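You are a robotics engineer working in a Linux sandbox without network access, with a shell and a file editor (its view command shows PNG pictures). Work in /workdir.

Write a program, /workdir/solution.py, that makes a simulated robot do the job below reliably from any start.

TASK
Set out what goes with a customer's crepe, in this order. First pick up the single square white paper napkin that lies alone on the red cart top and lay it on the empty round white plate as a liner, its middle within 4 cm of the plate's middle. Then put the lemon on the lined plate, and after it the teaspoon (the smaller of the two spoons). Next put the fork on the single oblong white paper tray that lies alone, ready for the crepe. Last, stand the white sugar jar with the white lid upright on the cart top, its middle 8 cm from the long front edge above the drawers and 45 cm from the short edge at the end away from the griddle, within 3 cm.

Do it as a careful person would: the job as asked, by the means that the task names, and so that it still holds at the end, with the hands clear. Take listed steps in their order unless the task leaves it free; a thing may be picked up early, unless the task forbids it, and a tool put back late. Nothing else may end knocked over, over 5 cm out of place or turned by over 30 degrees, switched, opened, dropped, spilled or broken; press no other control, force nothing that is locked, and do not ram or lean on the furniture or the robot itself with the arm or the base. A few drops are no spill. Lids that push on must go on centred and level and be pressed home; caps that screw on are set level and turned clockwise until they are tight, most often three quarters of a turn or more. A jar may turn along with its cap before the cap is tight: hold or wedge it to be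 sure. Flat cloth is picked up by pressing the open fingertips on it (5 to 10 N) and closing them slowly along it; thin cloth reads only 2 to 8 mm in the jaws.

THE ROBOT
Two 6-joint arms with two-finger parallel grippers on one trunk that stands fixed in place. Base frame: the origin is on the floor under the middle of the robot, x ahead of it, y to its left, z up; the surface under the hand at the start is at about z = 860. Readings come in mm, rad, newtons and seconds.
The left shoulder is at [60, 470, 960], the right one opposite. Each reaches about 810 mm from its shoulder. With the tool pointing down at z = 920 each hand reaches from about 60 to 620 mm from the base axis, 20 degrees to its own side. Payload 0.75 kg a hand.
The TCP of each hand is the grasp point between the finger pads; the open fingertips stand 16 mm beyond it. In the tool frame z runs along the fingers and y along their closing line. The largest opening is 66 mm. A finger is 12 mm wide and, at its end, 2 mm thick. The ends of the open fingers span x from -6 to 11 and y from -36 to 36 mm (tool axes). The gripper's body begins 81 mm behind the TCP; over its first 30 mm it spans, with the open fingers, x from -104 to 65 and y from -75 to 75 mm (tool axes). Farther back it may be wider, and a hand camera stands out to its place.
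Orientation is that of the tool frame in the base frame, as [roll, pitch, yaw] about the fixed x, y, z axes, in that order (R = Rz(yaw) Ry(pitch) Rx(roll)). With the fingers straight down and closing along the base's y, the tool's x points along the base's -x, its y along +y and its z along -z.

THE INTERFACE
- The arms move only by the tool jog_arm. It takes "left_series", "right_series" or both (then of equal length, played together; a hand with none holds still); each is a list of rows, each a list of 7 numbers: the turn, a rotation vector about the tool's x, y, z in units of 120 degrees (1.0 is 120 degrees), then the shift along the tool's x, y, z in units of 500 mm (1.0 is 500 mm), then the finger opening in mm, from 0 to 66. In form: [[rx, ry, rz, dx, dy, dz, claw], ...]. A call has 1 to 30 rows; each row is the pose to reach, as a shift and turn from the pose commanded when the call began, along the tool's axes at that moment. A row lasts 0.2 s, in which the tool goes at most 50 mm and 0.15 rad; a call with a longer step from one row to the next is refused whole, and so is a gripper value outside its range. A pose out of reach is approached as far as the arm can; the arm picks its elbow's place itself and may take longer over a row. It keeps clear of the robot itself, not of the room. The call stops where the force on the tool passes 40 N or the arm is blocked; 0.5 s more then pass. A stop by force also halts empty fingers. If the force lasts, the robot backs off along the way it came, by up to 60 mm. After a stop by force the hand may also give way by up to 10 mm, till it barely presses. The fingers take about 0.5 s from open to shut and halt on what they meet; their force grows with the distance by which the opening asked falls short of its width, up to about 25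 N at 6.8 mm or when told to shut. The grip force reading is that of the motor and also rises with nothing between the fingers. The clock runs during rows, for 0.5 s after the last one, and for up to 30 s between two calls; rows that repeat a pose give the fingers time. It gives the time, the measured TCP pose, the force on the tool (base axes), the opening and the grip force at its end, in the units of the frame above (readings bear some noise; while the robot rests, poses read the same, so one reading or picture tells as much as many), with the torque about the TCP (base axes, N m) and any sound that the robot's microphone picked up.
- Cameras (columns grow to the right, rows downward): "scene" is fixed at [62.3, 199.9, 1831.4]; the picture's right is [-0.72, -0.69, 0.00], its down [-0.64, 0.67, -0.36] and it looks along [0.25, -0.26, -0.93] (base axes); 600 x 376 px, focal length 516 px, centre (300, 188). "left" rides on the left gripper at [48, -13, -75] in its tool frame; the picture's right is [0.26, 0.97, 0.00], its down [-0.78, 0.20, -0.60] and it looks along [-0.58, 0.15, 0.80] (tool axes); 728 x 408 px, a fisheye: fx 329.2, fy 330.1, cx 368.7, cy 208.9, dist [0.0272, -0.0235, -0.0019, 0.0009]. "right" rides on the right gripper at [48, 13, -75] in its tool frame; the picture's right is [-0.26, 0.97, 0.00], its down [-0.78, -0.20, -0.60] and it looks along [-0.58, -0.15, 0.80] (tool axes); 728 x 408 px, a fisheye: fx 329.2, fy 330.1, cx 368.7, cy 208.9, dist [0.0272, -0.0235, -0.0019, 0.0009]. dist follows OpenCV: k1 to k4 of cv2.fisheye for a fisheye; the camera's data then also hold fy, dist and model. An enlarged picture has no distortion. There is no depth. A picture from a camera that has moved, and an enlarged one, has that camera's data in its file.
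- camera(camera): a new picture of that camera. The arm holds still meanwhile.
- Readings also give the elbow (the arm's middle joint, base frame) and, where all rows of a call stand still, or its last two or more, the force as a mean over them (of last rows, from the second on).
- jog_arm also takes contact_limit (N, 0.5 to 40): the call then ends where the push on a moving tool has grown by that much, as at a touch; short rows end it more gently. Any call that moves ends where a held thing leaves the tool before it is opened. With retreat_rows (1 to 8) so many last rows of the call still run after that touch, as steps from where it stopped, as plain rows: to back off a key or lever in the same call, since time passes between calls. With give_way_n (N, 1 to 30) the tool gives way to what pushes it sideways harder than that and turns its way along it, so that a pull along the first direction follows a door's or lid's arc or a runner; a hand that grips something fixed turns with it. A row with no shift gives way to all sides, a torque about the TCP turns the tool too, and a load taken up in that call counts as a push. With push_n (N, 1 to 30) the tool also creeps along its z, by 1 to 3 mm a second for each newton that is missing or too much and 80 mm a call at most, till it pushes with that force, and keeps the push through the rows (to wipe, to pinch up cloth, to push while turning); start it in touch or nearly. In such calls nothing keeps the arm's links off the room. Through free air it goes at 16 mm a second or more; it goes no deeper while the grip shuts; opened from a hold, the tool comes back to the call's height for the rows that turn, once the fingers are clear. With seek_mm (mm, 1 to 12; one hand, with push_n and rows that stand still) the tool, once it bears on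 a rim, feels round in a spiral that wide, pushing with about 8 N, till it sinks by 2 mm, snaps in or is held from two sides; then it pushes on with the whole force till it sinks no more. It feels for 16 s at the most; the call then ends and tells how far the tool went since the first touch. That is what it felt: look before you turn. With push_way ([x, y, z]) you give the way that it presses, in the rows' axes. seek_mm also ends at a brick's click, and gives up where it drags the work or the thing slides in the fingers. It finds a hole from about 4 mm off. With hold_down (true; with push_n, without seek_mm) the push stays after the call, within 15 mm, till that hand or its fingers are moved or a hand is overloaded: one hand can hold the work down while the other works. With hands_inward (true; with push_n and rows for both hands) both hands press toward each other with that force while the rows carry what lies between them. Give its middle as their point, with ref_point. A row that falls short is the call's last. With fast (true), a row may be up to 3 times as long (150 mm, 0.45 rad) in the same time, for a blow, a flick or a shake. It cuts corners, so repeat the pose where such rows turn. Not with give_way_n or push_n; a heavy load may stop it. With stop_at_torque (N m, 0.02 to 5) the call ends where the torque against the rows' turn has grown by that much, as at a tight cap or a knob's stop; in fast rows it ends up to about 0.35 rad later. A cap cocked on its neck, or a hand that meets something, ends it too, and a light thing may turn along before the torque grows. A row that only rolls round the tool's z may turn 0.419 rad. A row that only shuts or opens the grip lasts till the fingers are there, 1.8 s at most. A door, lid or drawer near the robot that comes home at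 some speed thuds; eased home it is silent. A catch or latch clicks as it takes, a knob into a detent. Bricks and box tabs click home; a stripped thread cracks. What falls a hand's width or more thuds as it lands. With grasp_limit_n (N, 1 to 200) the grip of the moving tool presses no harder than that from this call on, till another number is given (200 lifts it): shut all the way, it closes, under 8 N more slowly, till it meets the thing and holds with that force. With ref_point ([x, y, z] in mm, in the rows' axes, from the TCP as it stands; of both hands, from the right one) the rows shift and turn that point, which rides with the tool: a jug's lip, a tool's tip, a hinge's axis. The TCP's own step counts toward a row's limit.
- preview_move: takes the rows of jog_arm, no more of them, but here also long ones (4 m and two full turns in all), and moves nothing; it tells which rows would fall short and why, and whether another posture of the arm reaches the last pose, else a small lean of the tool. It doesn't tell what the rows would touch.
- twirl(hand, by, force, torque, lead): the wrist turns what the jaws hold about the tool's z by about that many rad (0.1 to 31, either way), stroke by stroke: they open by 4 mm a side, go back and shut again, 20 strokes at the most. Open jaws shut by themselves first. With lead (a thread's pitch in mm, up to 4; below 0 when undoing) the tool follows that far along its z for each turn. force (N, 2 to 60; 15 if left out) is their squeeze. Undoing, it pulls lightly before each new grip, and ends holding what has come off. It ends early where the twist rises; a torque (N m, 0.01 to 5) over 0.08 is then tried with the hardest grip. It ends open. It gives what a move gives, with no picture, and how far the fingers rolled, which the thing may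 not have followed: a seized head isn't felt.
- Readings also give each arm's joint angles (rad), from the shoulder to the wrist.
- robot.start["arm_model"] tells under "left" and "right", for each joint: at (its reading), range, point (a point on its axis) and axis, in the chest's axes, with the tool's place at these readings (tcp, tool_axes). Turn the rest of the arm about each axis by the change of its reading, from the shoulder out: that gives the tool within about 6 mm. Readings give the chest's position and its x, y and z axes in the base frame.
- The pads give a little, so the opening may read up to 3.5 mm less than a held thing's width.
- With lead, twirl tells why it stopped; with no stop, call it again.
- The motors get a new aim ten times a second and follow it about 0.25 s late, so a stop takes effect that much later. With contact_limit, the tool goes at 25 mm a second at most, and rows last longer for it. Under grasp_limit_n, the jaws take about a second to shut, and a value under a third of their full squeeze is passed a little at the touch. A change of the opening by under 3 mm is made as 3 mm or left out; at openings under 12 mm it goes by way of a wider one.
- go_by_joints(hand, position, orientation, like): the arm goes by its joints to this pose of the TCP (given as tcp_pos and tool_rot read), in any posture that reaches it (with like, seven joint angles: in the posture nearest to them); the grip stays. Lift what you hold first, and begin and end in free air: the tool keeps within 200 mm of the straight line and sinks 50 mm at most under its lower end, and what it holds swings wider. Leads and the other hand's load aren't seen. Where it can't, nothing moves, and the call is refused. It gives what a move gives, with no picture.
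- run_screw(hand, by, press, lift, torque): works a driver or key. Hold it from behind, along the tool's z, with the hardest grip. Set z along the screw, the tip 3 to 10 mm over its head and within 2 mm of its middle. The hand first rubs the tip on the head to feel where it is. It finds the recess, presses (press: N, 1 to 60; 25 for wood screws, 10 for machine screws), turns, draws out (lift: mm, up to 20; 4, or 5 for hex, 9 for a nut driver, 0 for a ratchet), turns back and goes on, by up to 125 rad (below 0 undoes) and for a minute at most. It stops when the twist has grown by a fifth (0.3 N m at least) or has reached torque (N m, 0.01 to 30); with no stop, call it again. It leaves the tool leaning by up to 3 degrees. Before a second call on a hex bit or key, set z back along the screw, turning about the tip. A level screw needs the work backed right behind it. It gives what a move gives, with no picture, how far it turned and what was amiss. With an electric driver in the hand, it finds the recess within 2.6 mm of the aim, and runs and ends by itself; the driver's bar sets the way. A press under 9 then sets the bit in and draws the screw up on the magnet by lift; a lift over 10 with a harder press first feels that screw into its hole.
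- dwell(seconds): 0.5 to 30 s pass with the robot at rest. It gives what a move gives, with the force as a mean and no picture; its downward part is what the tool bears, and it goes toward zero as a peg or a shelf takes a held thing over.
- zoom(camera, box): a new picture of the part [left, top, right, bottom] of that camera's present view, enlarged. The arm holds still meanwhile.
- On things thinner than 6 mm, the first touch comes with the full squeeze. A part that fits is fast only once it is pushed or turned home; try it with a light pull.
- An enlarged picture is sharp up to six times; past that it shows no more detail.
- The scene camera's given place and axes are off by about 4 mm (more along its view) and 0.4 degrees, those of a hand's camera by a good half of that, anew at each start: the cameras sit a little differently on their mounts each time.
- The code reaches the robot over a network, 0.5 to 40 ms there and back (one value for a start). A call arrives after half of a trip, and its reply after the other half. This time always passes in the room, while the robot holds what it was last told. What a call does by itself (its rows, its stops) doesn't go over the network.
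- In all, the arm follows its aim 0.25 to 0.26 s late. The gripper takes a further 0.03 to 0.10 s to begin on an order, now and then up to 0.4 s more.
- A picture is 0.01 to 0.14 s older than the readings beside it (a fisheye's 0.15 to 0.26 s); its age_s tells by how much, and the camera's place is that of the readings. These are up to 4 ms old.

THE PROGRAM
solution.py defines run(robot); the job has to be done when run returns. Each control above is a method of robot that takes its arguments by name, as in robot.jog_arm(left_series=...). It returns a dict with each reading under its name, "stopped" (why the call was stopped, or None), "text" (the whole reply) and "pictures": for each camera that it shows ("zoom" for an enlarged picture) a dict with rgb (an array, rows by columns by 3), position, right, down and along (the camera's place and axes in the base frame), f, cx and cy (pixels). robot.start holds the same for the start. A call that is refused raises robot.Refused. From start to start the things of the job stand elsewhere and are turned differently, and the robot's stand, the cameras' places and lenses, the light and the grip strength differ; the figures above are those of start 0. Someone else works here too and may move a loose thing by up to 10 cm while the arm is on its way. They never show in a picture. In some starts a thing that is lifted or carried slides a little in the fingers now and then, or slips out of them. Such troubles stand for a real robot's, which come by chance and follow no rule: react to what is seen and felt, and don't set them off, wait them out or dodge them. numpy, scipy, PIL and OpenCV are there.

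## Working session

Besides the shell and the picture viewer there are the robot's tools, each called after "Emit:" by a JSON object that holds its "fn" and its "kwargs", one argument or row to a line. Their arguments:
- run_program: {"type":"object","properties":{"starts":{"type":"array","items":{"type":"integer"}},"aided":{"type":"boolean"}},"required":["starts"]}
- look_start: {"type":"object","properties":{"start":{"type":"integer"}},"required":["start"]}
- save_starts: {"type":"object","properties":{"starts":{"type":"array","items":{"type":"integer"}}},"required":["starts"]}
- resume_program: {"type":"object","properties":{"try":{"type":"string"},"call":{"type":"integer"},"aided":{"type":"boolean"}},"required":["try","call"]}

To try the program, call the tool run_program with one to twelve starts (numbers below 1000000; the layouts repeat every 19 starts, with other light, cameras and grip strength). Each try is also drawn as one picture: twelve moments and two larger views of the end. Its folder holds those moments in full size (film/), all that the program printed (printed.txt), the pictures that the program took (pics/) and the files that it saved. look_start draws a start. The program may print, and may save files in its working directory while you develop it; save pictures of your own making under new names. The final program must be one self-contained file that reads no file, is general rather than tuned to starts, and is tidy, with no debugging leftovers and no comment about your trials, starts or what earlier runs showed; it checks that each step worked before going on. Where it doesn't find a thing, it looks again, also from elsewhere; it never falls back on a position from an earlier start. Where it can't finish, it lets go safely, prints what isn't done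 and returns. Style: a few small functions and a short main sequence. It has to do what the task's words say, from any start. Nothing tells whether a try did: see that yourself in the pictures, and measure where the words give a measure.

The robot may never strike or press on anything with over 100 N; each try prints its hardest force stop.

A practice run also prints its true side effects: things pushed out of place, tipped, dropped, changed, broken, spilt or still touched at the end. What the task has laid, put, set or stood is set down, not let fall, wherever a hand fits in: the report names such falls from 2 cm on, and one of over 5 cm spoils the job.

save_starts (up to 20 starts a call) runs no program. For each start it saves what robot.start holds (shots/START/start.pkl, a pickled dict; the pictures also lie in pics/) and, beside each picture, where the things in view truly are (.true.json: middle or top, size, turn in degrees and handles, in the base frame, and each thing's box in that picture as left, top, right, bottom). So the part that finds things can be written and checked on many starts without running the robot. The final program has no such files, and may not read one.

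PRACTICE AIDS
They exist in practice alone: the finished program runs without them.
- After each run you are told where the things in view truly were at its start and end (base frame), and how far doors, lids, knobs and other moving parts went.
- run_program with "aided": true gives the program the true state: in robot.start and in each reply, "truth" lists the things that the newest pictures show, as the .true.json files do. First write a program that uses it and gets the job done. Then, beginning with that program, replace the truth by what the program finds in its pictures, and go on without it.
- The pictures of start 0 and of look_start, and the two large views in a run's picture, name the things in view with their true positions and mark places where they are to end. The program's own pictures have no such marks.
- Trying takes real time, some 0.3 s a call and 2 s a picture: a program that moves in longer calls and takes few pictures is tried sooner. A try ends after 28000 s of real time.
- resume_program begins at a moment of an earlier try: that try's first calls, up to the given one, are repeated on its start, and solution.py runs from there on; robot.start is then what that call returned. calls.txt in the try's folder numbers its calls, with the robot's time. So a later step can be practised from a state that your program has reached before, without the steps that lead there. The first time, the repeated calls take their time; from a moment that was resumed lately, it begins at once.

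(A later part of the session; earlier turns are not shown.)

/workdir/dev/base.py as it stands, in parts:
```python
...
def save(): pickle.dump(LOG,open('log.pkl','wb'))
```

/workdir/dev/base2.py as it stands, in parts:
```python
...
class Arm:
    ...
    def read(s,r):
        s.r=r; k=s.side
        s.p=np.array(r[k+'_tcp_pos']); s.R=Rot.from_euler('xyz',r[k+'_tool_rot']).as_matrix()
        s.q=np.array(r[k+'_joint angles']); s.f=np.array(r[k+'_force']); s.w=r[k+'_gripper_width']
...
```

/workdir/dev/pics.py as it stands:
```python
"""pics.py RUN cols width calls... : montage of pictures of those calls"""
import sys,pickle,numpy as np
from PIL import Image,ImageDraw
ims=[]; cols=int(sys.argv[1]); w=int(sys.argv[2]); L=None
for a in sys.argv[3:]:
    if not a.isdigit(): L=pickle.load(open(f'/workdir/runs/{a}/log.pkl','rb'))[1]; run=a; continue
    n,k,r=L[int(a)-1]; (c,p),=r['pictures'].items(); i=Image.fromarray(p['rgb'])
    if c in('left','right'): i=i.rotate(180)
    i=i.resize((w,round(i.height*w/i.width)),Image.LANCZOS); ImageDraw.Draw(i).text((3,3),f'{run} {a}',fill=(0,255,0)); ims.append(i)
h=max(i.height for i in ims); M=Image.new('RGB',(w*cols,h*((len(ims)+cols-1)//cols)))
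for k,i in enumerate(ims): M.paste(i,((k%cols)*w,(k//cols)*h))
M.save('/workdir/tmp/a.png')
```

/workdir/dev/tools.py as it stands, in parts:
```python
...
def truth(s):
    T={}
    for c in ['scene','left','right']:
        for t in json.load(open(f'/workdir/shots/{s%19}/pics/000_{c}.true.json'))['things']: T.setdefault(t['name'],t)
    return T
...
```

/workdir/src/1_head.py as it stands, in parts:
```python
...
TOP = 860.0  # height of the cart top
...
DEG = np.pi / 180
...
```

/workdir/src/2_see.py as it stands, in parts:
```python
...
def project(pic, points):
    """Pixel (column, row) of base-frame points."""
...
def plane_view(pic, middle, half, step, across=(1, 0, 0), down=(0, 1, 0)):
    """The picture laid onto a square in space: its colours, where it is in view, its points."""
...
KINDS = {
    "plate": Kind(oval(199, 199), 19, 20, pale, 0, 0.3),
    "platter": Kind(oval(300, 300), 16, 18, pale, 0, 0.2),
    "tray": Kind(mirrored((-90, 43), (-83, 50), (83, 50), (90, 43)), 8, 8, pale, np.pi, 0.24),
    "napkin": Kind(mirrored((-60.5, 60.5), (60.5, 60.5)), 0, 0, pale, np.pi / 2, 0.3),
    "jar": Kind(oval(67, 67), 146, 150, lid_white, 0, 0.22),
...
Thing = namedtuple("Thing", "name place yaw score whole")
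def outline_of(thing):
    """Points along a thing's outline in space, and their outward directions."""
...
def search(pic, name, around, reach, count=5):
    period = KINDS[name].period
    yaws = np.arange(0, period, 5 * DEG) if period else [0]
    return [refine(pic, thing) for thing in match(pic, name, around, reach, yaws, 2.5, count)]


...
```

Emit:
{"fn": "run_program", "kwargs": {
  "starts": [18,12,2,30,22,26],
  "aided": true
}}

```text
start 18: the program ran to its end; ended at 197 s after 99 calls; force stops 0; side effects: none; picture: runs/014_start18/film.png
truly, at the start (base frame, mm): paper napkin middle [290.0, 330.0, 860.0], its own corners [[227.0, 388.0, 860.0], [232.0, 267.0, 860.0], [353.0, 272.0, 860.0], [348.0, 393.0, 860.0]], 100% lying open; side plate middle [480.0, 310.0, 870.0], turned -90.0 degrees; lemon middle [448.0, 133.0, 888.0], turned 39.0 degrees; teaspoon middle [584.0, 73.0, 867.0], turned 170.0 degrees; fork middle [370.0, 100.0, 871.0], turned -90.0 degrees; paper tray middle [270.0, 100.0, 864.0], turned 0.0 degrees; sugar jar middle [450.0, -50.0, 928.0], turned -90.0 degrees; cart front strip top [320.0, 590.0, 860.0], turned -90.0 degrees; white sugar lid middle [450.0, -50.0, 994.0], turned -90.0 degrees; crepe griddle plug middle [510.0, 593.0, 978.0], turned -180.0 degrees; crepe middle [620.0, -200.0, 866.0], its own corners [[534.0, -114.0, 866.0], [533.0, -287.0, 866.0], [707.0, -287.0, 866.0], [695.0, -99.0, 866.0]], 100% lying open; crepe platter middle [620.0, -200.0, 869.0], turned -90.0 degrees
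truly, at the end (base frame, mm): paper napkin middle [475.0, 312.0, 870.0], its own corners [[423.0, 361.0, 872.0], [418.0, 270.0, 866.0], [530.0, 258.0, 866.0], [532.0, 355.0, 866.0]], 84% lying open; side plate middle [480.0, 310.0, 870.0], turned -90.0 degrees; lemon middle [479.0, 340.0, 895.0], turned -2.0 degrees; teaspoon middle [483.0, 274.0, 876.0], turned -173.0 degrees; fork middle [370.0, 100.0, 871.0], turned -90.0 degrees; paper tray middle [270.0, 100.0, 864.0], turned 0.0 degrees; sugar jar middle [450.0, -50.0, 928.0], turned -90.0 degrees; cart front strip top [320.0, 590.0, 860.0], turned -90.0 degrees
not found: tray; not done: fork, jar

start 12: the program ran to its end; ended at 269 s after 163 calls; force stops 0; side effects: none; picture: runs/014_start12/film.png
truly, at the start (base frame, mm): paper napkin middle [290.0, 280.0, 860.0], its own corners [[227.0, 338.0, 860.0], [232.0, 217.0, 860.0], [353.0, 222.0, 860.0], [348.0, 343.0, 860.0]], 100% lying open; side plate middle [480.0, 260.0, 870.0], turned -90.0 degrees; lemon middle [439.0, 86.0, 888.0], turned 4.0 degrees; teaspoon middle [560.0, 88.0, 867.0], turned -37.0 degrees; fork middle [370.0, 50.0, 871.0], turned -90.0 degrees; paper tray middle [270.0, 50.0, 864.0], turned 0.0 degrees; sugar jar middle [450.0, -100.0, 928.0], turned -90.0 degrees; cart front strip top [320.0, 540.0, 860.0], turned -90.0 degrees; white sugar lid middle [450.0, -100.0, 994.0], turned -90.0 degrees; crepe griddle plug middle [510.0, 543.0, 978.0], turned 180.0 degrees; crepe middle [620.0, -250.0, 866.0], its own corners [[534.0, -164.0, 866.0], [533.0, -337.0, 866.0], [707.0, -337.0, 866.0], [695.0, -149.0, 866.0]], 100% lying open; crepe platter middle [620.0, -250.0, 869.0], turned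 -90.0 degrees
truly, at the end (base frame, mm): paper napkin middle [479.0, 260.0, 871.0], its own corners [[420.0, 305.0, 871.0], [423.0, 212.0, 872.0], [541.0, 214.0, 872.0], [533.0, 306.0, 867.0]], 80% lying open; side plate middle [480.0, 260.0, 870.0], turned -90.0 degrees; lemon middle [480.0, 287.0, 895.0], turned 4.0 degrees; teaspoon middle [468.0, 226.0, 876.0], turned -11.0 degrees; fork middle [268.0, 53.0, 874.0], turned -89.0 degrees; paper tray middle [270.0, 50.0, 864.0], turned 0.0 degrees; sugar jar middle [278.0, -152.0, 928.0], turned -90.0 degrees; cart front strip top [320.0, 540.0, 860.0], turned -90.0 degrees; white sugar lid middle [278.0, -152.0, 994.0], turned -90.0 degrees
the teaspoon is not where it was

start 2: the program ran to its end; ended at 285 s after 167 calls; force stops 0; side effects: none; picture: runs/014_start2/film.png
truly, at the start (base frame, mm): paper napkin middle [290.0, 280.0, 860.0], its own corners [[227.0, 338.0, 860.0], [232.0, 217.0, 860.0], [353.0, 222.0, 860.0], [348.0, 343.0, 860.0]], 100% lying open; side plate middle [480.0, 260.0, 870.0], turned -90.0 degrees; lemon middle [439.0, 98.0, 888.0], turned -102.0 degrees; teaspoon middle [558.0, 70.0, 867.0], turned 138.0 degrees; fork middle [370.0, 50.0, 871.0], turned -90.0 degrees; paper tray middle [270.0, 50.0, 864.0], turned 0.0 degrees; sugar jar middle [450.0, -100.0, 928.0], turned -90.0 degrees; cart front strip top [320.0, 540.0, 860.0], turned -90.0 degrees; white sugar lid middle [450.0, -100.0, 994.0], turned -90.0 degrees; crepe griddle plug middle [510.0, 543.0, 978.0], turned -180.0 degrees; steel ladle tray middle [715.0, 297.0, 868.0], turned -89.0 degrees; oil dish middle [680.0, 540.0, 875.0], turned -90.0 degrees
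truly, at the end (base frame, mm): paper napkin middle [508.0, 342.0, 872.0], its own corners [[458.0, 395.0, 885.0], [452.0, 294.0, 874.0], [553.0, 281.0, 871.0], [567.0, 391.0, 872.0]], 75% lying open; side plate middle [509.0, 341.0, 870.0], turned -86.0 degrees; lemon middle [518.0, 366.0, 895.0], turned -170.0 degrees; teaspoon middle [491.0, 301.0, 877.0], turned 166.0 degrees; fork middle [265.0, 52.0, 874.0], turned -89.0 degrees; paper tray middle [270.0, 51.0, 864.0], turned 0.0 degrees; sugar jar middle [288.0, -140.0, 928.0], turned -89.0 degrees; cart front strip top [320.0, 540.0, 860.0], turned -90.0 degrees; white sugar lid middle [288.0, -140.0, 994.0], turned -89.0 degrees
the plate is not where it was

start 30: the program ran to its end; ended at 216 s after 110 calls; force stops 0; side effects: none; picture: runs/014_start30/film.png
truly, at the start (base frame, mm): paper napkin middle [290.0, 280.0, 860.0], its own corners [[227.0, 338.0, 860.0], [232.0, 217.0, 860.0], [353.0, 222.0, 860.0], [348.0, 343.0, 860.0]], 100% lying open; side plate middle [480.0, 260.0, 870.0], turned -90.0 degrees; lemon middle [441.0, 38.0, 888.0], turned -115.0 degrees; teaspoon middle [553.0, 77.0, 867.0], turned 117.0 degrees; fork middle [370.0, 50.0, 871.0], turned -90.0 degrees; paper tray middle [270.0, 50.0, 864.0], turned 0.0 degrees; sugar jar middle [450.0, -100.0, 928.0], turned -90.0 degrees; cart front strip top [320.0, 540.0, 860.0], turned -90.0 degrees; white sugar lid middle [450.0, -100.0, 994.0], turned -90.0 degrees; crepe middle [620.0, -250.0, 866.0], its own corners [[534.0, -164.0, 866.0], [533.0, -337.0, 866.0], [707.0, -337.0, 866.0], [695.0, -149.0, 866.0]], 100% lying open; crepe platter middle [620.0, -250.0, 869.0], turned -90.0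 degrees
truly, at the end (base frame, mm): paper napkin middle [480.0, 254.0, 870.0], its own corners [[426.0, 309.0, 866.0], [424.0, 214.0, 867.0], [534.0, 200.0, 873.0], [536.0, 292.0, 866.0]], 83% lying open; side plate middle [480.0, 260.0, 870.0], turned -90.0 degrees; lemon middle [482.0, 285.0, 895.0], turned -170.0 degrees; teaspoon middle [480.0, 218.0, 877.0], turned -174.0 degrees; fork middle [370.0, 50.0, 871.0], turned -90.0 degrees; paper tray middle [270.0, 50.0, 864.0], turned 0.0 degrees; sugar jar middle [450.0, -100.0, 928.0], turned -90.0 degrees; cart front strip top [320.0, 540.0, 860.0], turned -90.0 degrees; white sugar lid middle [450.0, -100.0, 994.0], turned -90.0 degrees
not found: fork; not done: fork, jar

start 22: the program ran to its end; ended at 238 s after 145 calls; force stops 0; side effects: none; picture: runs/014_start22/film.png
truly, at the start (base frame, mm): paper napkin middle [290.0, 330.0, 860.0], its own corners [[227.0, 388.0, 860.0], [232.0, 267.0, 860.0], [353.0, 272.0, 860.0], [348.0, 393.0, 860.0]], 100% lying open; side plate middle [480.0, 310.0, 870.0], turned -90.0 degrees; lemon middle [442.0, 84.0, 888.0], turned 93.0 degrees; teaspoon middle [601.0, 92.0, 867.0], turned -10.0 degrees; fork middle [370.0, 100.0, 871.0], turned -90.0 degrees; paper tray middle [270.0, 100.0, 864.0], turned 0.0 degrees; sugar jar middle [450.0, -50.0, 928.0], turned -90.0 degrees; cart front strip top [320.0, 590.0, 860.0], turned -90.0 degrees; sponge middle [520.0, -440.0, 876.0]; coin middle [620.0, -420.0, 861.0], turned -10.0 degrees; coin middle [660.0, -470.0, 861.0], turned -50.0 degrees; coin middle [700.0, -430.0, 861.0], turned -90.0 degrees; white sugar lid middle [450.0, -50.0, 994.0], turned -90.0 degrees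; crepe middle [620.0, -200.0, 866.0], its own corners [[534.0, -114.0, 866.0], [533.0, -287.0, 866.0], [707.0, -287.0, 866.0], [695.0, -99.0, 866.0]], 100% lying open; crepe platter middle [620.0, -200.0, 869.0], turned -90.0 degrees
truly, at the end (base frame, mm): paper napkin middle [477.0, 311.0, 870.0], its own corners [[424.0, 365.0, 872.0], [420.0, 260.0, 872.0], [535.0, 262.0, 866.0], [532.0, 363.0, 875.0]], 86% lying open; side plate middle [480.0, 310.0, 870.0], turned -90.0 degrees; lemon middle [484.0, 336.0, 895.0], turned -177.0 degrees; teaspoon middle [490.0, 270.0, 876.0], turned 18.0 degrees; fork middle [267.0, 100.0, 874.0], turned -89.0 degrees; paper tray middle [270.0, 100.0, 864.0], turned 0.0 degrees; sugar jar middle [281.0, -99.0, 928.0], turned -90.0 degrees; cart front strip top [320.0, 590.0, 860.0], turned -90.0 degrees; white sugar lid middle [281.0, -99.0, 994.0], turned -90.0 degrees
truly, parts that move: top cart chest drawer slides from 0 (shut) to 475 (open) mm: 0 at the start, 0 to 0 on the way, 0 at the end; second cart chest drawer slides from 0 (shut) to 475 (open) mm: 0 at the start, 0 to 0 on the way, 0 at the end; cart locker drawer slides from 0 (shut) to 475 (open) mm: 0 at the start, 0 to 0 on the way, 0 at the end

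start 26: the program ran to its end; ended at 271 s after 166 calls; force stops 0; side effects: none; picture: runs/014_start26/film.png
truly, at the start (base frame, mm): paper napkin middle [290.0, 280.0, 860.0], its own corners [[227.0, 338.0, 860.0], [232.0, 217.0, 860.0], [353.0, 222.0, 860.0], [348.0, 343.0, 860.0]], 100% lying open; side plate middle [480.0, 260.0, 870.0], turned -90.0 degrees; lemon middle [450.0, 50.0, 888.0], turned -90.0 degrees; teaspoon middle [552.0, 34.0, 867.0], turned -83.0 degrees; fork middle [370.0, 50.0, 871.0], turned -90.0 degrees; paper tray middle [270.0, 50.0, 864.0], turned 0.0 degrees; sugar jar middle [450.0, -100.0, 928.0], turned -90.0 degrees; cart front strip top [320.0, 540.0, 860.0], turned -90.0 degrees; white sugar lid middle [450.0, -100.0, 994.0], turned -90.0 degrees; crepe griddle plug middle [510.0, 543.0, 978.0], turned -180.0 degrees; crepe middle [620.0, -250.0, 866.0], its own corners [[534.0, -164.0, 866.0], [533.0, -337.0, 866.0], [707.0, -337.0, 866.0], [695.0, -149.0, 866.0]], 100% lying open; crepe platter middle [620.0, -250.0, 869.0], turned -90.0 degrees
truly, at the end (base frame, mm): paper napkin middle [480.0, 262.0, 871.0], its own corners [[428.0, 309.0, 866.0], [423.0, 216.0, 866.0], [539.0, 215.0, 871.0], [535.0, 305.0, 868.0]], 83% lying open; side plate middle [480.0, 260.0, 870.0], turned -90.0 degrees; lemon middle [480.0, 288.0, 895.0], turned 0.0 degrees; teaspoon middle [475.0, 215.0, 877.0], turned -6.0 degrees; fork middle [269.0, 52.0, 874.0], turned -89.0 degrees; paper tray middle [270.0, 50.0, 864.0], turned 0.0 degrees; sugar jar middle [283.0, -145.0, 928.0], turned -91.0 degrees; cart front strip top [320.0, 540.0, 860.0], turned -90.0 degrees; white sugar lid middle [283.0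, -145.0, 994.0], turned -91.0 degrees
the teaspoon is not where it was
```

```bash
cd /workdir && for s in 18 30; do echo == $s; grep -E "SURVEY|AROUND|rivals|FOUND" runs/014_start$s/trace.txt | cut -c1-260; grep -E "^[0-9]+ (camera|zoom)" runs/014_start$s/trace.txt | tail -14 | cut -c1-40 | tr '\n' ' '; done
```

```text
== 18
SURVEY plate 478,306,0 0.74; platt 620,-199,0 0.50; napki 290,325,2 0.95; jar 451,-50,0 0.79; lemon 449,132,40 0.81; teasp 582,72,170 0.67; table 689,9,2 0.51; fork 372,100,270 0.61; [ 202. -548.  860.]
FOUND Thing(name='napkin', place=array([290., 325., 860.]), yaw=np.float64(0.03490658503988659), score=np.float32(0.7748683), whole=0.9522656798362732) off 188
SURVEY plate 478,306,0 0.73; platt 620,-199,0 0.50; jar 451,-50,0 0.79; lemon 449,132,40 0.82; teasp 582,72,170 0.66; table 689,9,2 0.51; fork 372,100,270 0.62; [ 202. -548.  860.]
FOUND Thing(name='napkin', place=array([492.5, 308. , 866. ]), yaw=1.5707963267948966, score=1, whole=0) off 14
FOUND Thing(name='lemon', place=array([449.1, 132.3, 888. ]), yaw=np.float64(0.7017433065391564), score=np.float32(0.81710696), whole=0.9685889482498169) off 176
SURVEY plate 478,306,0 0.73; platt 620,-199,0 0.50; jar 451,-50,0 0.79; lemon 480,336,0 0.82; teasp 582,72,170 0.67; table 689,9,2 0.51; fork 372,100,270 0.61; [ 202. -548.  860.]
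FOUND Thing(name='lemon', place=array([479.7, 335.9, 894. ]), yaw=np.float64(0.005302924752089336), score=np.float32(0.8234577), whole=0.9986320734024048) off 30
   rivals dish tea 0.16 0.12; tea 0.15 0.29;
   rivals [582.5  71.5 860. ] tea 0.80 0.92; tab 0.37 0.00; for 0.46 0.00;
FOUND Thing(name='teaspoon', place=array([582.5,  71.5, 868. ]), yaw=np.float64(2.96705972839036), score=np.float32(0.8018071), whole=0.921614408493042) off 257
SURVEY plate 478,306,0 0.73; platt 620,-199,0 0.50; jar 451,-50,0 0.80; lemon 480,336,1 0.82; teasp 658,453,88 0.54; table 689,9,2 0.51; fork 372,100,270 0.61; [ 202. -548.  860.]
   rivals dish tea 0.56 0.81; tea 0.38 0.47;
FOUND Thing(name='teaspoon', place=array([482., 270., 874.]), yaw=np.float64(3.2463124087094526), score=np.float32(0.56197166), whole=0.8078854084014893) off 36
AROUND plate 479,306,0 0.64; teasp 488,269,188 0.66; table 695,11,-1 0.55;
AROUND teasp 764,341,89 0.47; table 694,10,-1 0.58; fork 732,-130,126 0.43;
AROUND platt 621,-200,0 0.65; jar 448,-48,0 0.29; teasp 661,8,182 0.45; table 766,269,91 0.44; fork 626,342,185 0.42;
AROUND plate 610,-196,0 0.31; platt 621,-199,0 0.62; jar 448,-50,0 0.76; teasp 370,122,270 0.53; table 693,9,4 0.67;
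AROUND teasp 372,96,270 0.50; table 406,258,49 0.42; fork 867,210,51 0.46;
58 zoom {'camera': 'scene', 'box': [303. 59 zoom {'camera': 'scene', 'box': [206. 61 camera {'camera': 'left'}  63 camera {'camera': 'left'}  66 camera {'camera': 'left'}  75 camera {'camera': 'left'}  78 camera {'camera': 'left'}  86 camera {'camera': 'scene'}  87 zoom {'camera': 'scene', 'box': [303. 89 camera {'camera': 'left'}  91 camera {'camera': 'left'}  93 camera {'camera': 'left'}  96 camera {'camera': 'right'}  98 camera {'camera': 'right'}  == 30
SURVEY plate 472,258,0 0.73; platt 604,-254,0 0.86; tray 258,50,90 0.74; napki 281,280,1 0.80; jar 438,-102,0 0.28; lemon 428,33,64 0.85; teasp 542,72,115 0.70; table 676,-46,1 0.71; fork 175,-42,272 0.42; None
FOUND Thing(name='napkin', place=array([281., 280., 860.]), yaw=np.float64(0.017453292519943295), score=np.float32(0.67418236), whole=0.7979241013526917) off 192
SURVEY plate 472,258,0 0.72; platt 604,-254,0 0.86; tray 258,50,90 0.74; jar 438,-102,0 0.28; lemon 428,33,63 0.86; teasp 542,72,115 0.70; table 676,-46,1 0.71; fork 175,-42,272 0.42; None
FOUND Thing(name='napkin', place=array([483.5, 255.5, 866. ]), yaw=0.06885649187600026, score=1, whole=0) off 12
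FOUND Thing(name='lemon', place=array([428.3,  32.5, 888. ]), yaw=np.float64(1.1072672200168803), score=np.float32(0.8556271), whole=0.9989896416664124) off 229
SURVEY plate 472,258,0 0.73; platt 604,-254,0 0.86; tray 258,50,90 0.74; jar 438,-102,0 0.28; lemon 470,281,2 0.86; teasp 542,72,115 0.73; table 676,-46,1 0.71; fork 176,-41,272 0.41; None
FOUND Thing(name='lemon', place=array([470.1, 280.6, 894. ]), yaw=np.float64(0.03402636570091393), score=np.float32(0.85534537), whole=0.9731433987617493) off 23
   rivals dish tea 0.19 0.15; tea 0.20 0.14;
   rivals [541.5  72.  860. ] tea 0.82 0.97; tab 0.44 -0.23; for 0.48 -0.09;
FOUND Thing(name='teaspoon', place=array([540.5,  73. , 868. ]), yaw=np.float64(2.007128639793479), score=np.float32(0.81696856), whole=0.9721840620040894) off 197
SURVEY plate 472,258,0 0.72; platt 604,-254,0 0.86; tray 258,50,90 0.74; jar 438,-102,0 0.28; lemon 470,280,3 0.85; teasp 472,218,184 0.56; table 676,-46,1 0.72; fork 175,-42,272 0.44; None
   rivals dish tea 0.63 0.85; tea 0.40 0.26;
FOUND Thing(name='teaspoon', place=array([471., 216., 874.]), yaw=np.float64(3.2114058236695664), score=np.float32(0.62721765), whole=0.8540252447128296) off 42
   rivals dish for 0.09 0.10; for 0.08 0.03;
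   rivals [672.5 -45.5 860. ] tea 0.58 0.15; tab 0.82 1.00; for 0.64 0.73;
   rivals [175. -42. 860.] tea 0.38 0.01; tab 0.35 0.02; for 0.45 0.04;
   rivals [175.  -1. 860.] tea 0.38 0.02; tab 0.35 0.01; for 0.46 -0.01;
   rivals [ 174. -112.  860.] tea 0.42 0.13; tab 0.37 0.07; for 0.47 0.03;
   rivals [175.  25. 860.] tea 0.42 0.01; tab 0.34 -0.03; for 0.41 0.00;
AROUND plate 472,258,0 0.55; tray 258,48,90 0.29; teasp 478,214,186 0.55; table 683,-46,356 0.54;
AROUND teasp 699,-54,354 0.59; fork 744,364,89 0.52;
AROUND jar 438,-100,0 0.57; teasp 686,356,195 0.48; table 610,322,203 0.41; fork 744,271,87 0.50;
AROUND plate 595,-249,0 0.33; platt 605,-254,0 0.66; jar 435,-102,0 0.25; teasp 358,46,270 0.68;
AROUND teasp 355,70,271 0.53; table 386,307,236 0.40;
83 camera {'camera': 'left'}  91 camera {'camera': 'scene'}  92 zoom {'camera': 'scene', 'box': [257. 93 zoom {'camera': 'scene', 'box': [216. 94 zoom {'camera': 'scene', 'box': [365. 95 zoom {'camera': 'scene', 'box': [202. 96 zoom {'camera': 'scene', 'box': [196. 97 zoom {'camera': 'scene', 'box': [212. 98 zoom {'camera': 'scene', 'box': [193. 100 camera {'camera': 'left'}  102 camera {'camera': 'left'}  104 camera {'camera': 'left'}  107 camera {'camera': 'right'}  109 camera {'camera': 'right'}  
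```

```bash
cd /workdir && python dev/pics.py 2 800 014_start18 86 93 014_start30 91 93 104 107
```

```text
(no output)
```

View /workdir/tmp/a.png

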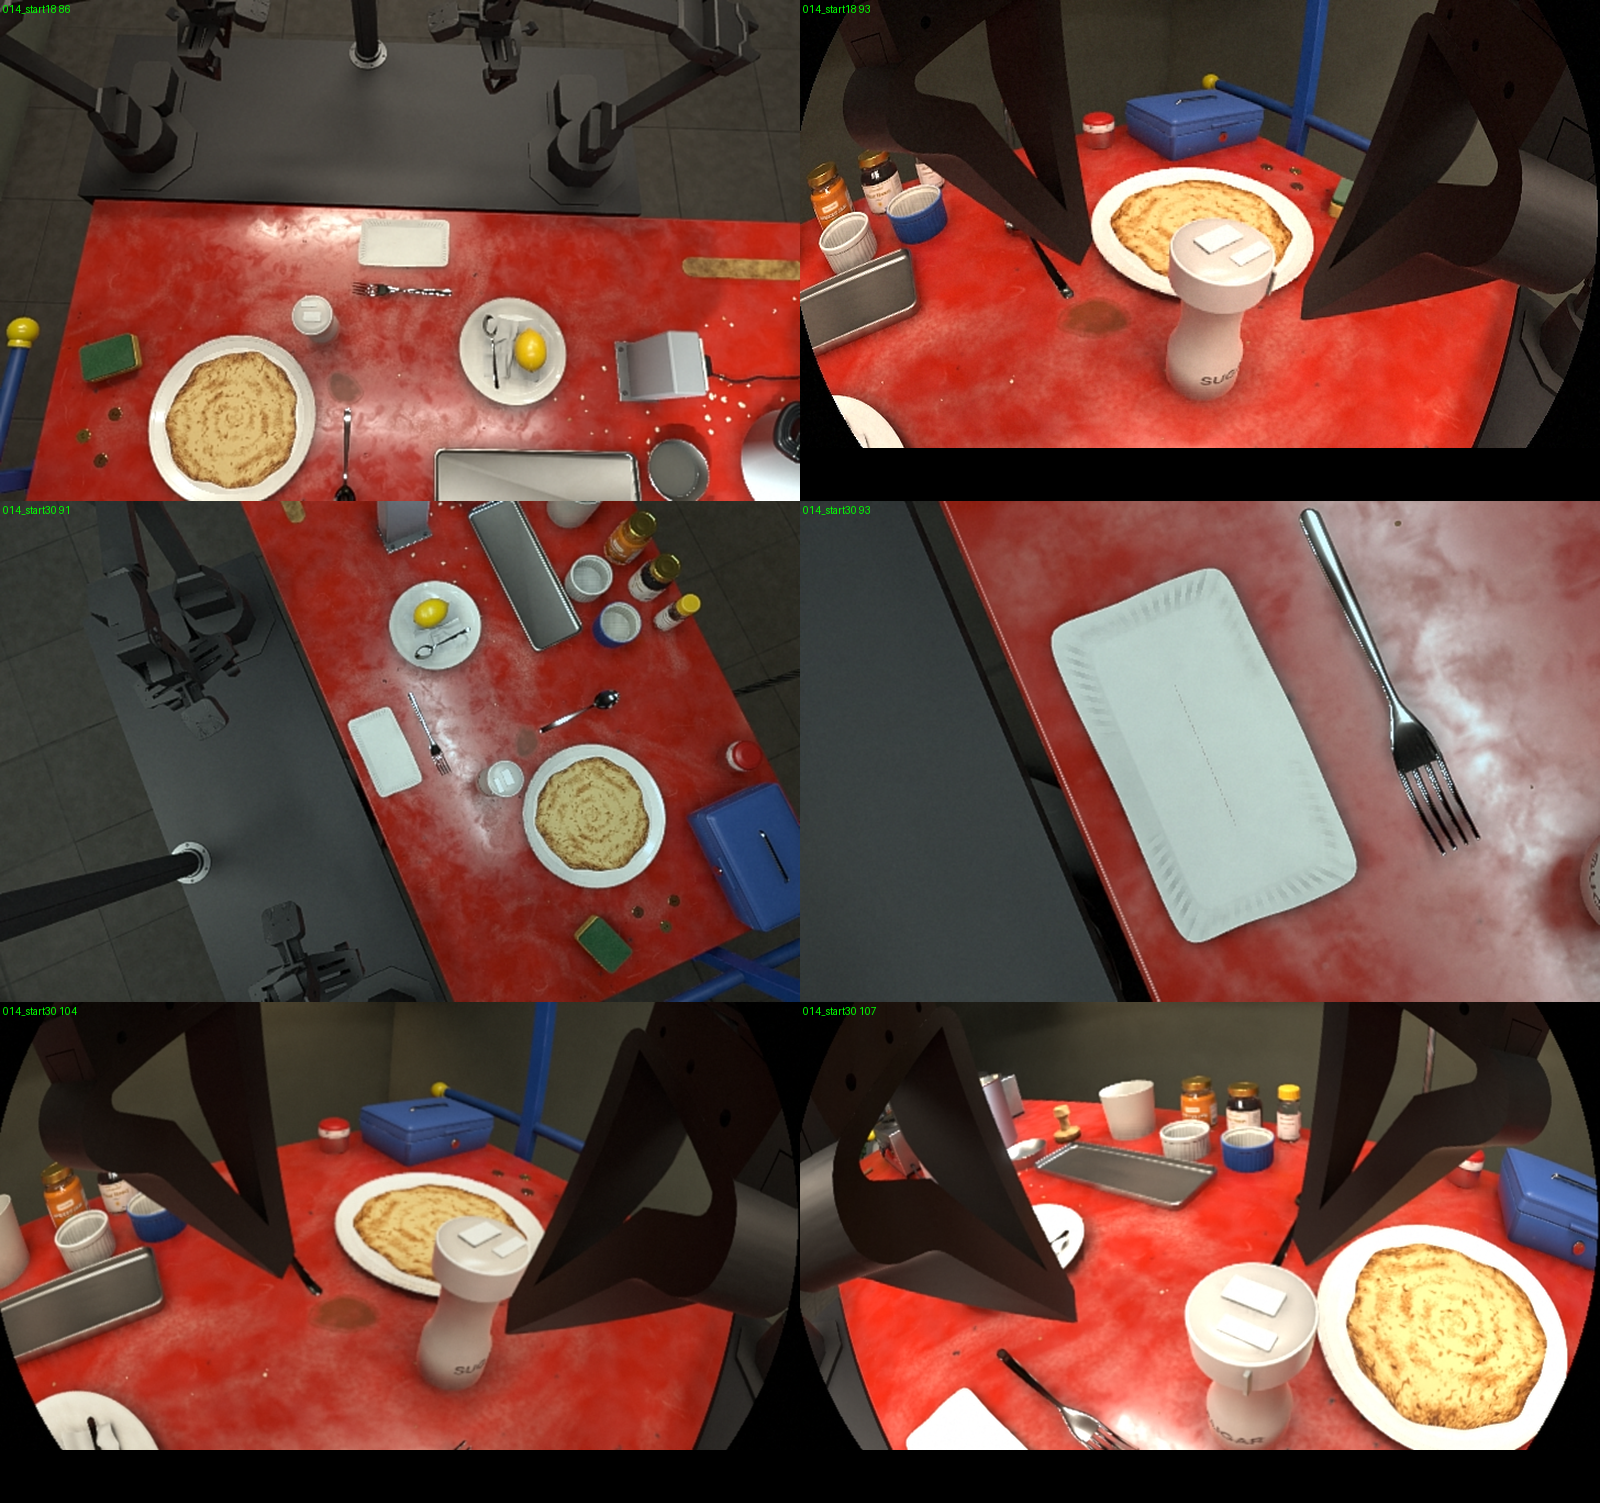

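```bash
cd /workdir && cat > tmp/p19.py <<'EOF'
import sys,pickle,glob,numpy as np
note=lambda *a:0
exec(open('src/1_head.py').read()+open('src/2_see.py').read())
np.set_printoptions(precision=2,suppress=True,linewidth=200)
def pic(run,c): 
    r=pickle.load(open(f'runs/{run}/log.pkl','rb'))[1][c-1][2]; return list(r['pictures'].values())[0]
p18=pic('014_start18',86); p30=pic('014_start30',91)
W=np.array((450,80,TOP))
print([(t.place[:2].round(),round(float(t.score),2),round(t.whole,2)) for t in search(p18,'tray',W,450)])
print([(t.place[:2].round(),round(float(t.score),2),round(t.whole,2)) for t in search(p30,'fork',W,450,20)])
from PIL import Image
ims=[]
for p,c,f in ((p18,(270,100,868),pale),(p30,(360,50,875),steel)):
    rgb,_,_=plane_view(p,np.array(c,float),150,1.0); ims.append(np.hstack([rgb,np.dstack([f(rgb,1.0)*255]*3).astype(np.uint8)]))
Image.fromarray(np.hstack(ims)).save('tmp/a.png')
EOF
python tmp/p19.py
```

```text
[(array([271.,  96.]), 0.4, 0.09), (array([699., 435.]), 0.32, -0.0), (array([688., 255.]), 0.28, -0.04), (array([292., 136.]), 0.26, 0.03), (array([448., 269.]), 0.23, 0.03)]
[(array([672., -46.]), 0.57, 0.62), (array([175.,  -1.]), 0.48, 0.04), (array([175.,  25.]), 0.47, -0.03), (array([175., -42.]), 0.46, 0.14), (array([ 174., -112.]), 0.47, 0.03), (array([174., -75.]), 0.48, 0.01), (array([754., 349.]), 0.53, -0.01), (array([757., 269.]), 0.57, 0.0), (array([754., 210.]), 0.52, 0.18), (array([172.,  56.]), 0.46, 0.0), (array([757., 306.]), 0.53, 0.0), (array([358.,  46.]), 0.52, 0.52), (array([ 173., -141.]), 0.44, -0.01), (array([176.,  86.]), 0.45, 0.05), (array([757., 244.]), 0.54, 0.0), (array([754., 376.]), 0.45, 0.0), (array([ 169., -171.]), 0.42, 0.0), (array([175., 115.]), 0.42, -0.05), (array([754., 184.]), 0.41, 0.0), (array([698.,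 -46.]), 0.41, 0.0)]
```

View /workdir/tmp/a.png

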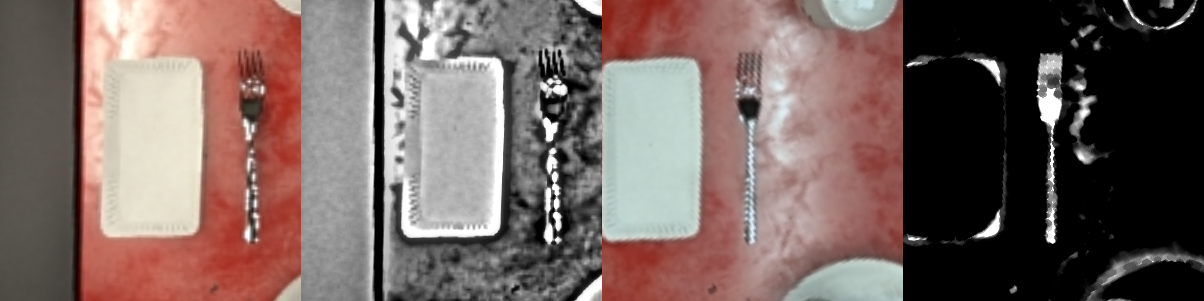

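Emit:
{"fn": "save_starts", "kwargs": {
  "starts": [100,101,102,103,104,105,106,107,108,109,110,111,112,113,114,115,116,117,118,119]
}}

```text
shots/100: start.pkl, pics/000_scene.true.json, pics/000_right.true.json, pics/000_left.true.json
shots/101: start.pkl, pics/000_scene.true.json, pics/000_right.true.json, pics/000_left.true.json
shots/102: start.pkl, pics/000_scene.true.json, pics/000_right.true.json, pics/000_left.true.json
shots/103: start.pkl, pics/000_scene.true.json, pics/000_right.true.json, pics/000_left.true.json
shots/104: start.pkl, pics/000_scene.true.json, pics/000_right.true.json, pics/000_left.true.json
shots/105: start.pkl, pics/000_scene.true.json, pics/000_right.true.json, pics/000_left.true.json
shots/106: start.pkl, pics/000_scene.true.json, pics/000_right.true.json, pics/000_left.true.json
shots/107: start.pkl, pics/000_scene.true.json, pics/000_right.true.json, pics/000_left.true.json
shots/108: start.pkl, pics/000_scene.true.json, pics/000_right.true.json, pics/000_left.true.json
shots/109: start.pkl, pics/000_scene.true.json, pics/000_right.true.json, pics/000_left.true.json
shots/110: start.pkl, pics/000_scene.true.json, pics/000_right.true.json, pics/000_left.true.json
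shots/111: start.pkl, pics/000_scene.true.json, pics/000_right.true.json, pics/000_left.true.json
shots/112: start.pkl, pics/000_scene.true.json, pics/000_right.true.json, pics/000_left.true.json
shots/113: start.pkl, pics/000_scene.true.json, pics/000_right.true.json, pics/000_left.true.json
shots/114: start.pkl, pics/000_scene.true.json, pics/000_right.true.json, pics/000_left.true.json
shots/115: start.pkl, pics/000_scene.true.json, pics/000_right.true.json, pics/000_left.true.json
shots/116: start.pkl, pics/000_scene.true.json, pics/000_right.true.json, pics/000_left.true.json
shots/117: start.pkl, pics/000_scene.true.json, pics/000_right.true.json, pics/000_left.true.json
shots/118: start.pkl, pics/000_scene.true.json, pics/000_right.true.json, pics/000_left.true.json
shots/119: start.pkl, pics/000_scene.true.json, pics/000_right.true.json, pics/000_left.true.json
```

```bash
cd /workdir && cat dev/tools.py | head -40; ls shots/100 shots/100/pics; nproc
```

```text
import numpy as np, cv2, pickle, json
from scipy.spatial.transform import Rotation as Rot
from scipy.ndimage import map_coordinates, gaussian_filter
from scipy.optimize import least_squares
def rotv(v): return Rot.from_rotvec(np.asarray(v,float)).as_matrix()
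def rvec(R): return Rot.from_matrix(R).as_rotvec()
def axes(pic):
    A=np.array([pic['right'],pic['down'],pic['along']],float).T
    u,_,v=np.linalg.svd(A); return u@v
def project(pic,P,pos=None,A=None):
    pos=np.array(pic['position']) if pos is None else pos; A=axes(pic) if A is None else A
    c=(np.asarray(P,float)-pos)@A
    if 'dist' in pic:
        r=np.hypot(c[...,0],c[...,1])+1e-9; th=np.arctan2(r,c[...,2]); k=pic['dist']; t=np.minimum(th,1.4)
        s=th*(1+k[0]*t**2+k[1]*t**4+k[2]*t**6+k[3]*t**8)/r
    else: s=1/c[...,2]
    return np.stack([pic['cx']+pic['f']*s*c[...,0],pic['cy']+pic.get('fy',pic['f'])*s*c[...,1]],-1)
def truth(s):
    T={}
    for c in ['scene','left','right']:
        for t in json.load(open(f'/workdir/shots/{s%19}/pics/000_{c}.true.json'))['things']: T.setdefault(t['name'],t)
    return T
def outlines(T):
    """points and outward normals of the pale things"""
    P=[];N=[];I=[]
    a=np.linspace(0,2*np.pi,90,endpoint=False); n=np.stack([np.cos(a),np.sin(a),0*a],1)
    c=np.array(T['side plate']['centre']); P.append(c+[0,0,9]+n*[98.5,100,0]);N.append(n);I+= [0]*90
    P.append(c+[140,-510,6]+n*150);N.append(n);I+=[1]*90
    k=np.array(T['paper napkin']['corners']); m=k.mean(0)
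    for i in range(4):
        t=np.linspace(.08,.92,12)[:,None]; P.append(k[i]*(1-t)+k[(i+1)%4]*t); o=(k[i]+k[(i+1)%4])/2-m; N.append(np.tile(o/np.linalg.norm(o),(12,1)));I+=[2]*12
    m=np.array(T['paper tray']['centre'])+[0,0,4]
    for o,e in (([50,0,0],[0,75,0]),([-50,0,0],[0,75,0]),([0,90,0],[35,0,0]),([0,-90,0],[35,0,0])):
        t=np.linspace(-1,1,12)[:,None]; P.append(m+o+t*np.array(e)); N.append(np.tile(np.array(o)/np.linalg.norm(o),(12,1)));I+=[3]*12
    return np.concatenate(P),np.concatenate(N),np.array(I)
def fitpose(pic,P,N,prior=(8,.06),show=None):
    rgb=pic['rgb'].astype(float); r,g,b=rgb.transpose(2,0,1)
    white=gaussian_filter(np.clip(2*np.minimum(g,b)-r,0,None),.7); red=gaussian_filter(r-np.maximum(g,b),.7)
    p0,A0=np.array(pic['position']),axes(pic); piv=p0+A0[:,2]*85
    def pose(x): R=rotv(x[3:]); return piv+x[:3]+R@(p0-piv),R@A0
shots/100:
pics
start.pkl

shots/100/pics:
000_left.json
000_left.png
000_left.true.json
000_right.json
000_right.png
000_right.true.json
000_scene.json
000_scene.png
000_scene.true.json
2
```

Emit:
{"fn": "save_starts", "kwargs": {
  "starts": [120,121,122,123,124,125,126,127,128,129,130,131,132,133,134,135,136,137,138,139]
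}}

```text
shots/120: start.pkl, pics/000_scene.true.json, pics/000_right.true.json, pics/000_left.true.json
shots/121: start.pkl, pics/000_scene.true.json, pics/000_right.true.json, pics/000_left.true.json
shots/122: start.pkl, pics/000_scene.true.json, pics/000_right.true.json, pics/000_left.true.json
shots/123: start.pkl, pics/000_scene.true.json, pics/000_right.true.json, pics/000_left.true.json
shots/124: start.pkl, pics/000_scene.true.json, pics/000_right.true.json, pics/000_left.true.json
shots/125: start.pkl, pics/000_scene.true.json, pics/000_right.true.json, pics/000_left.true.json
shots/126: start.pkl, pics/000_scene.true.json, pics/000_right.true.json, pics/000_left.true.json
shots/127: start.pkl, pics/000_scene.true.json, pics/000_right.true.json, pics/000_left.true.json
shots/128: start.pkl, pics/000_scene.true.json, pics/000_right.true.json, pics/000_left.true.json
shots/129: start.pkl, pics/000_scene.true.json, pics/000_right.true.json, pics/000_left.true.json
shots/130: start.pkl, pics/000_scene.true.json, pics/000_right.true.json, pics/000_left.true.json
shots/131: start.pkl, pics/000_scene.true.json, pics/000_right.true.json, pics/000_left.true.json
shots/132: start.pkl, pics/000_scene.true.json, pics/000_right.true.json, pics/000_left.true.json
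shots/133: start.pkl, pics/000_scene.true.json, pics/000_right.true.json, pics/000_left.true.json
shots/134: start.pkl, pics/000_scene.true.json, pics/000_right.true.json, pics/000_left.true.json
shots/135: start.pkl, pics/000_scene.true.json, pics/000_right.true.json, pics/000_left.true.json
shots/136: start.pkl, pics/000_scene.true.json, pics/000_right.true.json, pics/000_left.true.json
shots/137: start.pkl, pics/000_scene.true.json, pics/000_right.true.json, pics/000_left.true.json
shots/138: start.pkl, pics/000_scene.true.json, pics/000_right.true.json, pics/000_left.true.json
shots/139: start.pkl, pics/000_scene.true.json, pics/000_right.true.json, pics/000_left.true.json
```

Emit:
{"fn": "save_starts", "kwargs": {
  "starts": [140,141,142,143,144,145,146,147,148,149,150,151,152,153,154,155,156,157,158,159]
}}

```text
shots/140: start.pkl, pics/000_scene.true.json, pics/000_right.true.json, pics/000_left.true.json
shots/141: start.pkl, pics/000_scene.true.json, pics/000_right.true.json, pics/000_left.true.json
shots/142: start.pkl, pics/000_scene.true.json, pics/000_right.true.json, pics/000_left.true.json
shots/143: start.pkl, pics/000_scene.true.json, pics/000_right.true.json, pics/000_left.true.json
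shots/144: start.pkl, pics/000_scene.true.json, pics/000_right.true.json, pics/000_left.true.json
shots/145: start.pkl, pics/000_scene.true.json, pics/000_right.true.json, pics/000_left.true.json
shots/146: start.pkl, pics/000_scene.true.json, pics/000_right.true.json, pics/000_left.true.json
shots/147: start.pkl, pics/000_scene.true.json, pics/000_right.true.json, pics/000_left.true.json
shots/148: start.pkl, pics/000_scene.true.json, pics/000_right.true.json, pics/000_left.true.json
shots/149: start.pkl, pics/000_scene.true.json, pics/000_right.true.json, pics/000_left.true.json
shots/150: start.pkl, pics/000_scene.true.json, pics/000_right.true.json, pics/000_left.true.json
shots/151: start.pkl, pics/000_scene.true.json, pics/000_right.true.json, pics/000_left.true.json
shots/152: start.pkl, pics/000_scene.true.json, pics/000_right.true.json, pics/000_left.true.json
shots/153: start.pkl, pics/000_scene.true.json, pics/000_right.true.json, pics/000_left.true.json
shots/154: start.pkl, pics/000_scene.true.json, pics/000_right.true.json, pics/000_left.true.json
shots/155: start.pkl, pics/000_scene.true.json, pics/000_right.true.json, pics/000_left.true.json
shots/156: start.pkl, pics/000_scene.true.json, pics/000_right.true.json, pics/000_left.true.json
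shots/157: start.pkl, pics/000_scene.true.json, pics/000_right.true.json, pics/000_left.true.json
shots/158: start.pkl, pics/000_scene.true.json, pics/000_right.true.json, pics/000_left.true.json
shots/159: start.pkl, pics/000_scene.true.json, pics/000_right.true.json, pics/000_left.true.json
```

Emit:
{"fn": "save_starts", "kwargs": {
  "starts": [160,161,162,163,164,165,166,167,168,169,170,171,172,173,174,175,176,177,178,179]
}}

```text
shots/160: start.pkl, pics/000_scene.true.json, pics/000_right.true.json, pics/000_left.true.json
shots/161: start.pkl, pics/000_scene.true.json, pics/000_right.true.json, pics/000_left.true.json
shots/162: start.pkl, pics/000_scene.true.json, pics/000_right.true.json, pics/000_left.true.json
shots/163: start.pkl, pics/000_scene.true.json, pics/000_right.true.json, pics/000_left.true.json
shots/164: start.pkl, pics/000_scene.true.json, pics/000_right.true.json, pics/000_left.true.json
shots/165: start.pkl, pics/000_scene.true.json, pics/000_right.true.json, pics/000_left.true.json
shots/166: start.pkl, pics/000_scene.true.json, pics/000_right.true.json, pics/000_left.true.json
shots/167: start.pkl, pics/000_scene.true.json, pics/000_right.true.json, pics/000_left.true.json
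shots/168: start.pkl, pics/000_scene.true.json, pics/000_right.true.json, pics/000_left.true.json
shots/169: start.pkl, pics/000_scene.true.json, pics/000_right.true.json, pics/000_left.true.json
shots/170: start.pkl, pics/000_scene.true.json, pics/000_right.true.json, pics/000_left.true.json
shots/171: start.pkl, pics/000_scene.true.json, pics/000_right.true.json, pics/000_left.true.json
shots/172: start.pkl, pics/000_scene.true.json, pics/000_right.true.json, pics/000_left.true.json
shots/173: start.pkl, pics/000_scene.true.json, pics/000_right.true.json, pics/000_left.true.json
shots/174: start.pkl, pics/000_scene.true.json, pics/000_right.true.json, pics/000_left.true.json
shots/175: start.pkl, pics/000_scene.true.json, pics/000_right.true.json, pics/000_left.true.json
shots/176: start.pkl, pics/000_scene.true.json, pics/000_right.true.json, pics/000_left.true.json
shots/177: start.pkl, pics/000_scene.true.json, pics/000_right.true.json, pics/000_left.true.json
shots/178: start.pkl, pics/000_scene.true.json, pics/000_right.true.json, pics/000_left.true.json
shots/179: start.pkl, pics/000_scene.true.json, pics/000_right.true.json, pics/000_left.true.json
```

Emit:
{"fn": "save_starts", "kwargs": {
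  "starts": [180,181,182,183,184,185,186,187,188,189,190,191,192,193,194,195,196,197,198,199]
}}

```text
shots/180: start.pkl, pics/000_scene.true.json, pics/000_right.true.json, pics/000_left.true.json
shots/181: start.pkl, pics/000_scene.true.json, pics/000_right.true.json, pics/000_left.true.json
shots/182: start.pkl, pics/000_scene.true.json, pics/000_right.true.json, pics/000_left.true.json
shots/183: start.pkl, pics/000_scene.true.json, pics/000_right.true.json, pics/000_left.true.json
shots/184: start.pkl, pics/000_scene.true.json, pics/000_right.true.json, pics/000_left.true.json
shots/185: start.pkl, pics/000_scene.true.json, pics/000_right.true.json, pics/000_left.true.json
shots/186: start.pkl, pics/000_scene.true.json, pics/000_right.true.json, pics/000_left.true.json
shots/187: start.pkl, pics/000_scene.true.json, pics/000_right.true.json, pics/000_left.true.json
shots/188: start.pkl, pics/000_scene.true.json, pics/000_right.true.json, pics/000_left.true.json
shots/189: start.pkl, pics/000_scene.true.json, pics/000_right.true.json, pics/000_left.true.json
shots/190: start.pkl, pics/000_scene.true.json, pics/000_right.true.json, pics/000_left.true.json
shots/191: start.pkl, pics/000_scene.true.json, pics/000_right.true.json, pics/000_left.true.json
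shots/192: start.pkl, pics/000_scene.true.json, pics/000_right.true.json, pics/000_left.true.json
shots/193: start.pkl, pics/000_scene.true.json, pics/000_right.true.json, pics/000_left.true.json
shots/194: start.pkl, pics/000_scene.true.json, pics/000_right.true.json, pics/000_left.true.json
shots/195: start.pkl, pics/000_scene.true.json, pics/000_right.true.json, pics/000_left.true.json
shots/196: start.pkl, pics/000_scene.true.json, pics/000_right.true.json, pics/000_left.true.json
shots/197: start.pkl, pics/000_scene.true.json, pics/000_right.true.json, pics/000_left.true.json
shots/198: start.pkl, pics/000_scene.true.json, pics/000_right.true.json, pics/000_left.true.json
shots/199: start.pkl, pics/000_scene.true.json, pics/000_right.true.json, pics/000_left.true.json
```

```bash
cd /workdir && cat > dev/data.py <<'EOF'
import sys,pickle,glob,json,time,numpy as np; sys.path.insert(0,'/workdir/dev')
from tools import truth
note=lambda *a:0
exec(open('/workdir/src/1_head.py').read()+open('/workdir/src/2_see.py').read())
np.set_printoptions(precision=2,suppress=True,linewidth=200)
N={'plate':'side plate','tray':'paper tray','napkin':'paper napkin','jar':'sugar jar','lemon':'lemon','teaspoon':'teaspoon','fork':'fork'}
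W=np.array((450,80,TOP))
import os
def build():
    D=[]
    for s in list(range(40))+list(range(100,200)):
        D.append((s,pickle.load(open(f'/workdir/shots/{s}/start.pkl','rb'))['pictures']['scene'],truth(s)))
    for run in sorted(glob.glob('/workdir/runs/01[1-9]_*')+glob.glob('/workdir/runs/0[2-9]?_*')):
        if not os.path.exists(f'{run}/log.pkl'): continue
        L=pickle.load(open(f'{run}/log.pkl','rb'))[1]; s=int(run.split('start')[1])
        if any(d[0]==f'p{s}' for d in D): continue
        r=[r for n,k,r in L if n=='camera' and k['camera']=='scene'][0]
        D.append((f'p{s}',r['pictures']['scene'],truth(s)))
    pickle.dump(D,open('/workdir/tmp/D.pkl','wb'))
if not os.path.exists('/workdir/tmp/D.pkl'): build()
D=pickle.load(open('/workdir/tmp/D.pkl','rb'))
def true_thing(T,n):
    t=T[N[n]]; c=np.array(t['centre'],float); c[2]=TOP+KINDS[n].height
    yaw={'napkin':2.4,'tray':90}.get(n,t.get('turn',t.get('yaw',0)))
    return Thing(n,c,yaw*DEG,1,1)
def hidden(s,pic,T,n):
    """fraction of a thing's surroundings that the dark arms cover"""
    if isinstance(s,str): return 0.
    t=true_thing(T,n); pts,out=outline_of(t); pts=np.concatenate([pts+out*12]+([pts-out*8] if n not in('teaspoon','fork') else []))
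    px=project(pic,pts); r=map_coordinates(cv2.medianBlur(pic['rgb'],5)[...,0],[px[:,1],px[:,0]],order=0)
    return (r<95).mean()
EOF
python - <<'EOF'
exec(open('/workdir/dev/data.py').read())
print(D[0][2]['teaspoon'])
for n in N: 
    h=np.array([hidden(s,p,T,n) for s,p,T in D]); print(n,len(h),(h<0.03).sum(),(h<0.1).sum())
EOF
```

```text
{'name': 'teaspoon', 'centre': [554.0, 20.0, 867.0], 'size': [140.0, 29.0, 14.0], 'yaw': -67.0, 'tilt': 0, 'foot_top_z': [860.0, 874.0], 'handles': [[546.0, 38.0, 867.0]], 'box': [176, 114, 208, 173]}
plate 160 121 139
tray 160 57 86
napkin 160 68 84
jar 160 151 153
lemon 160 143 148
teaspoon 160 155 158
fork 160 119 132
```

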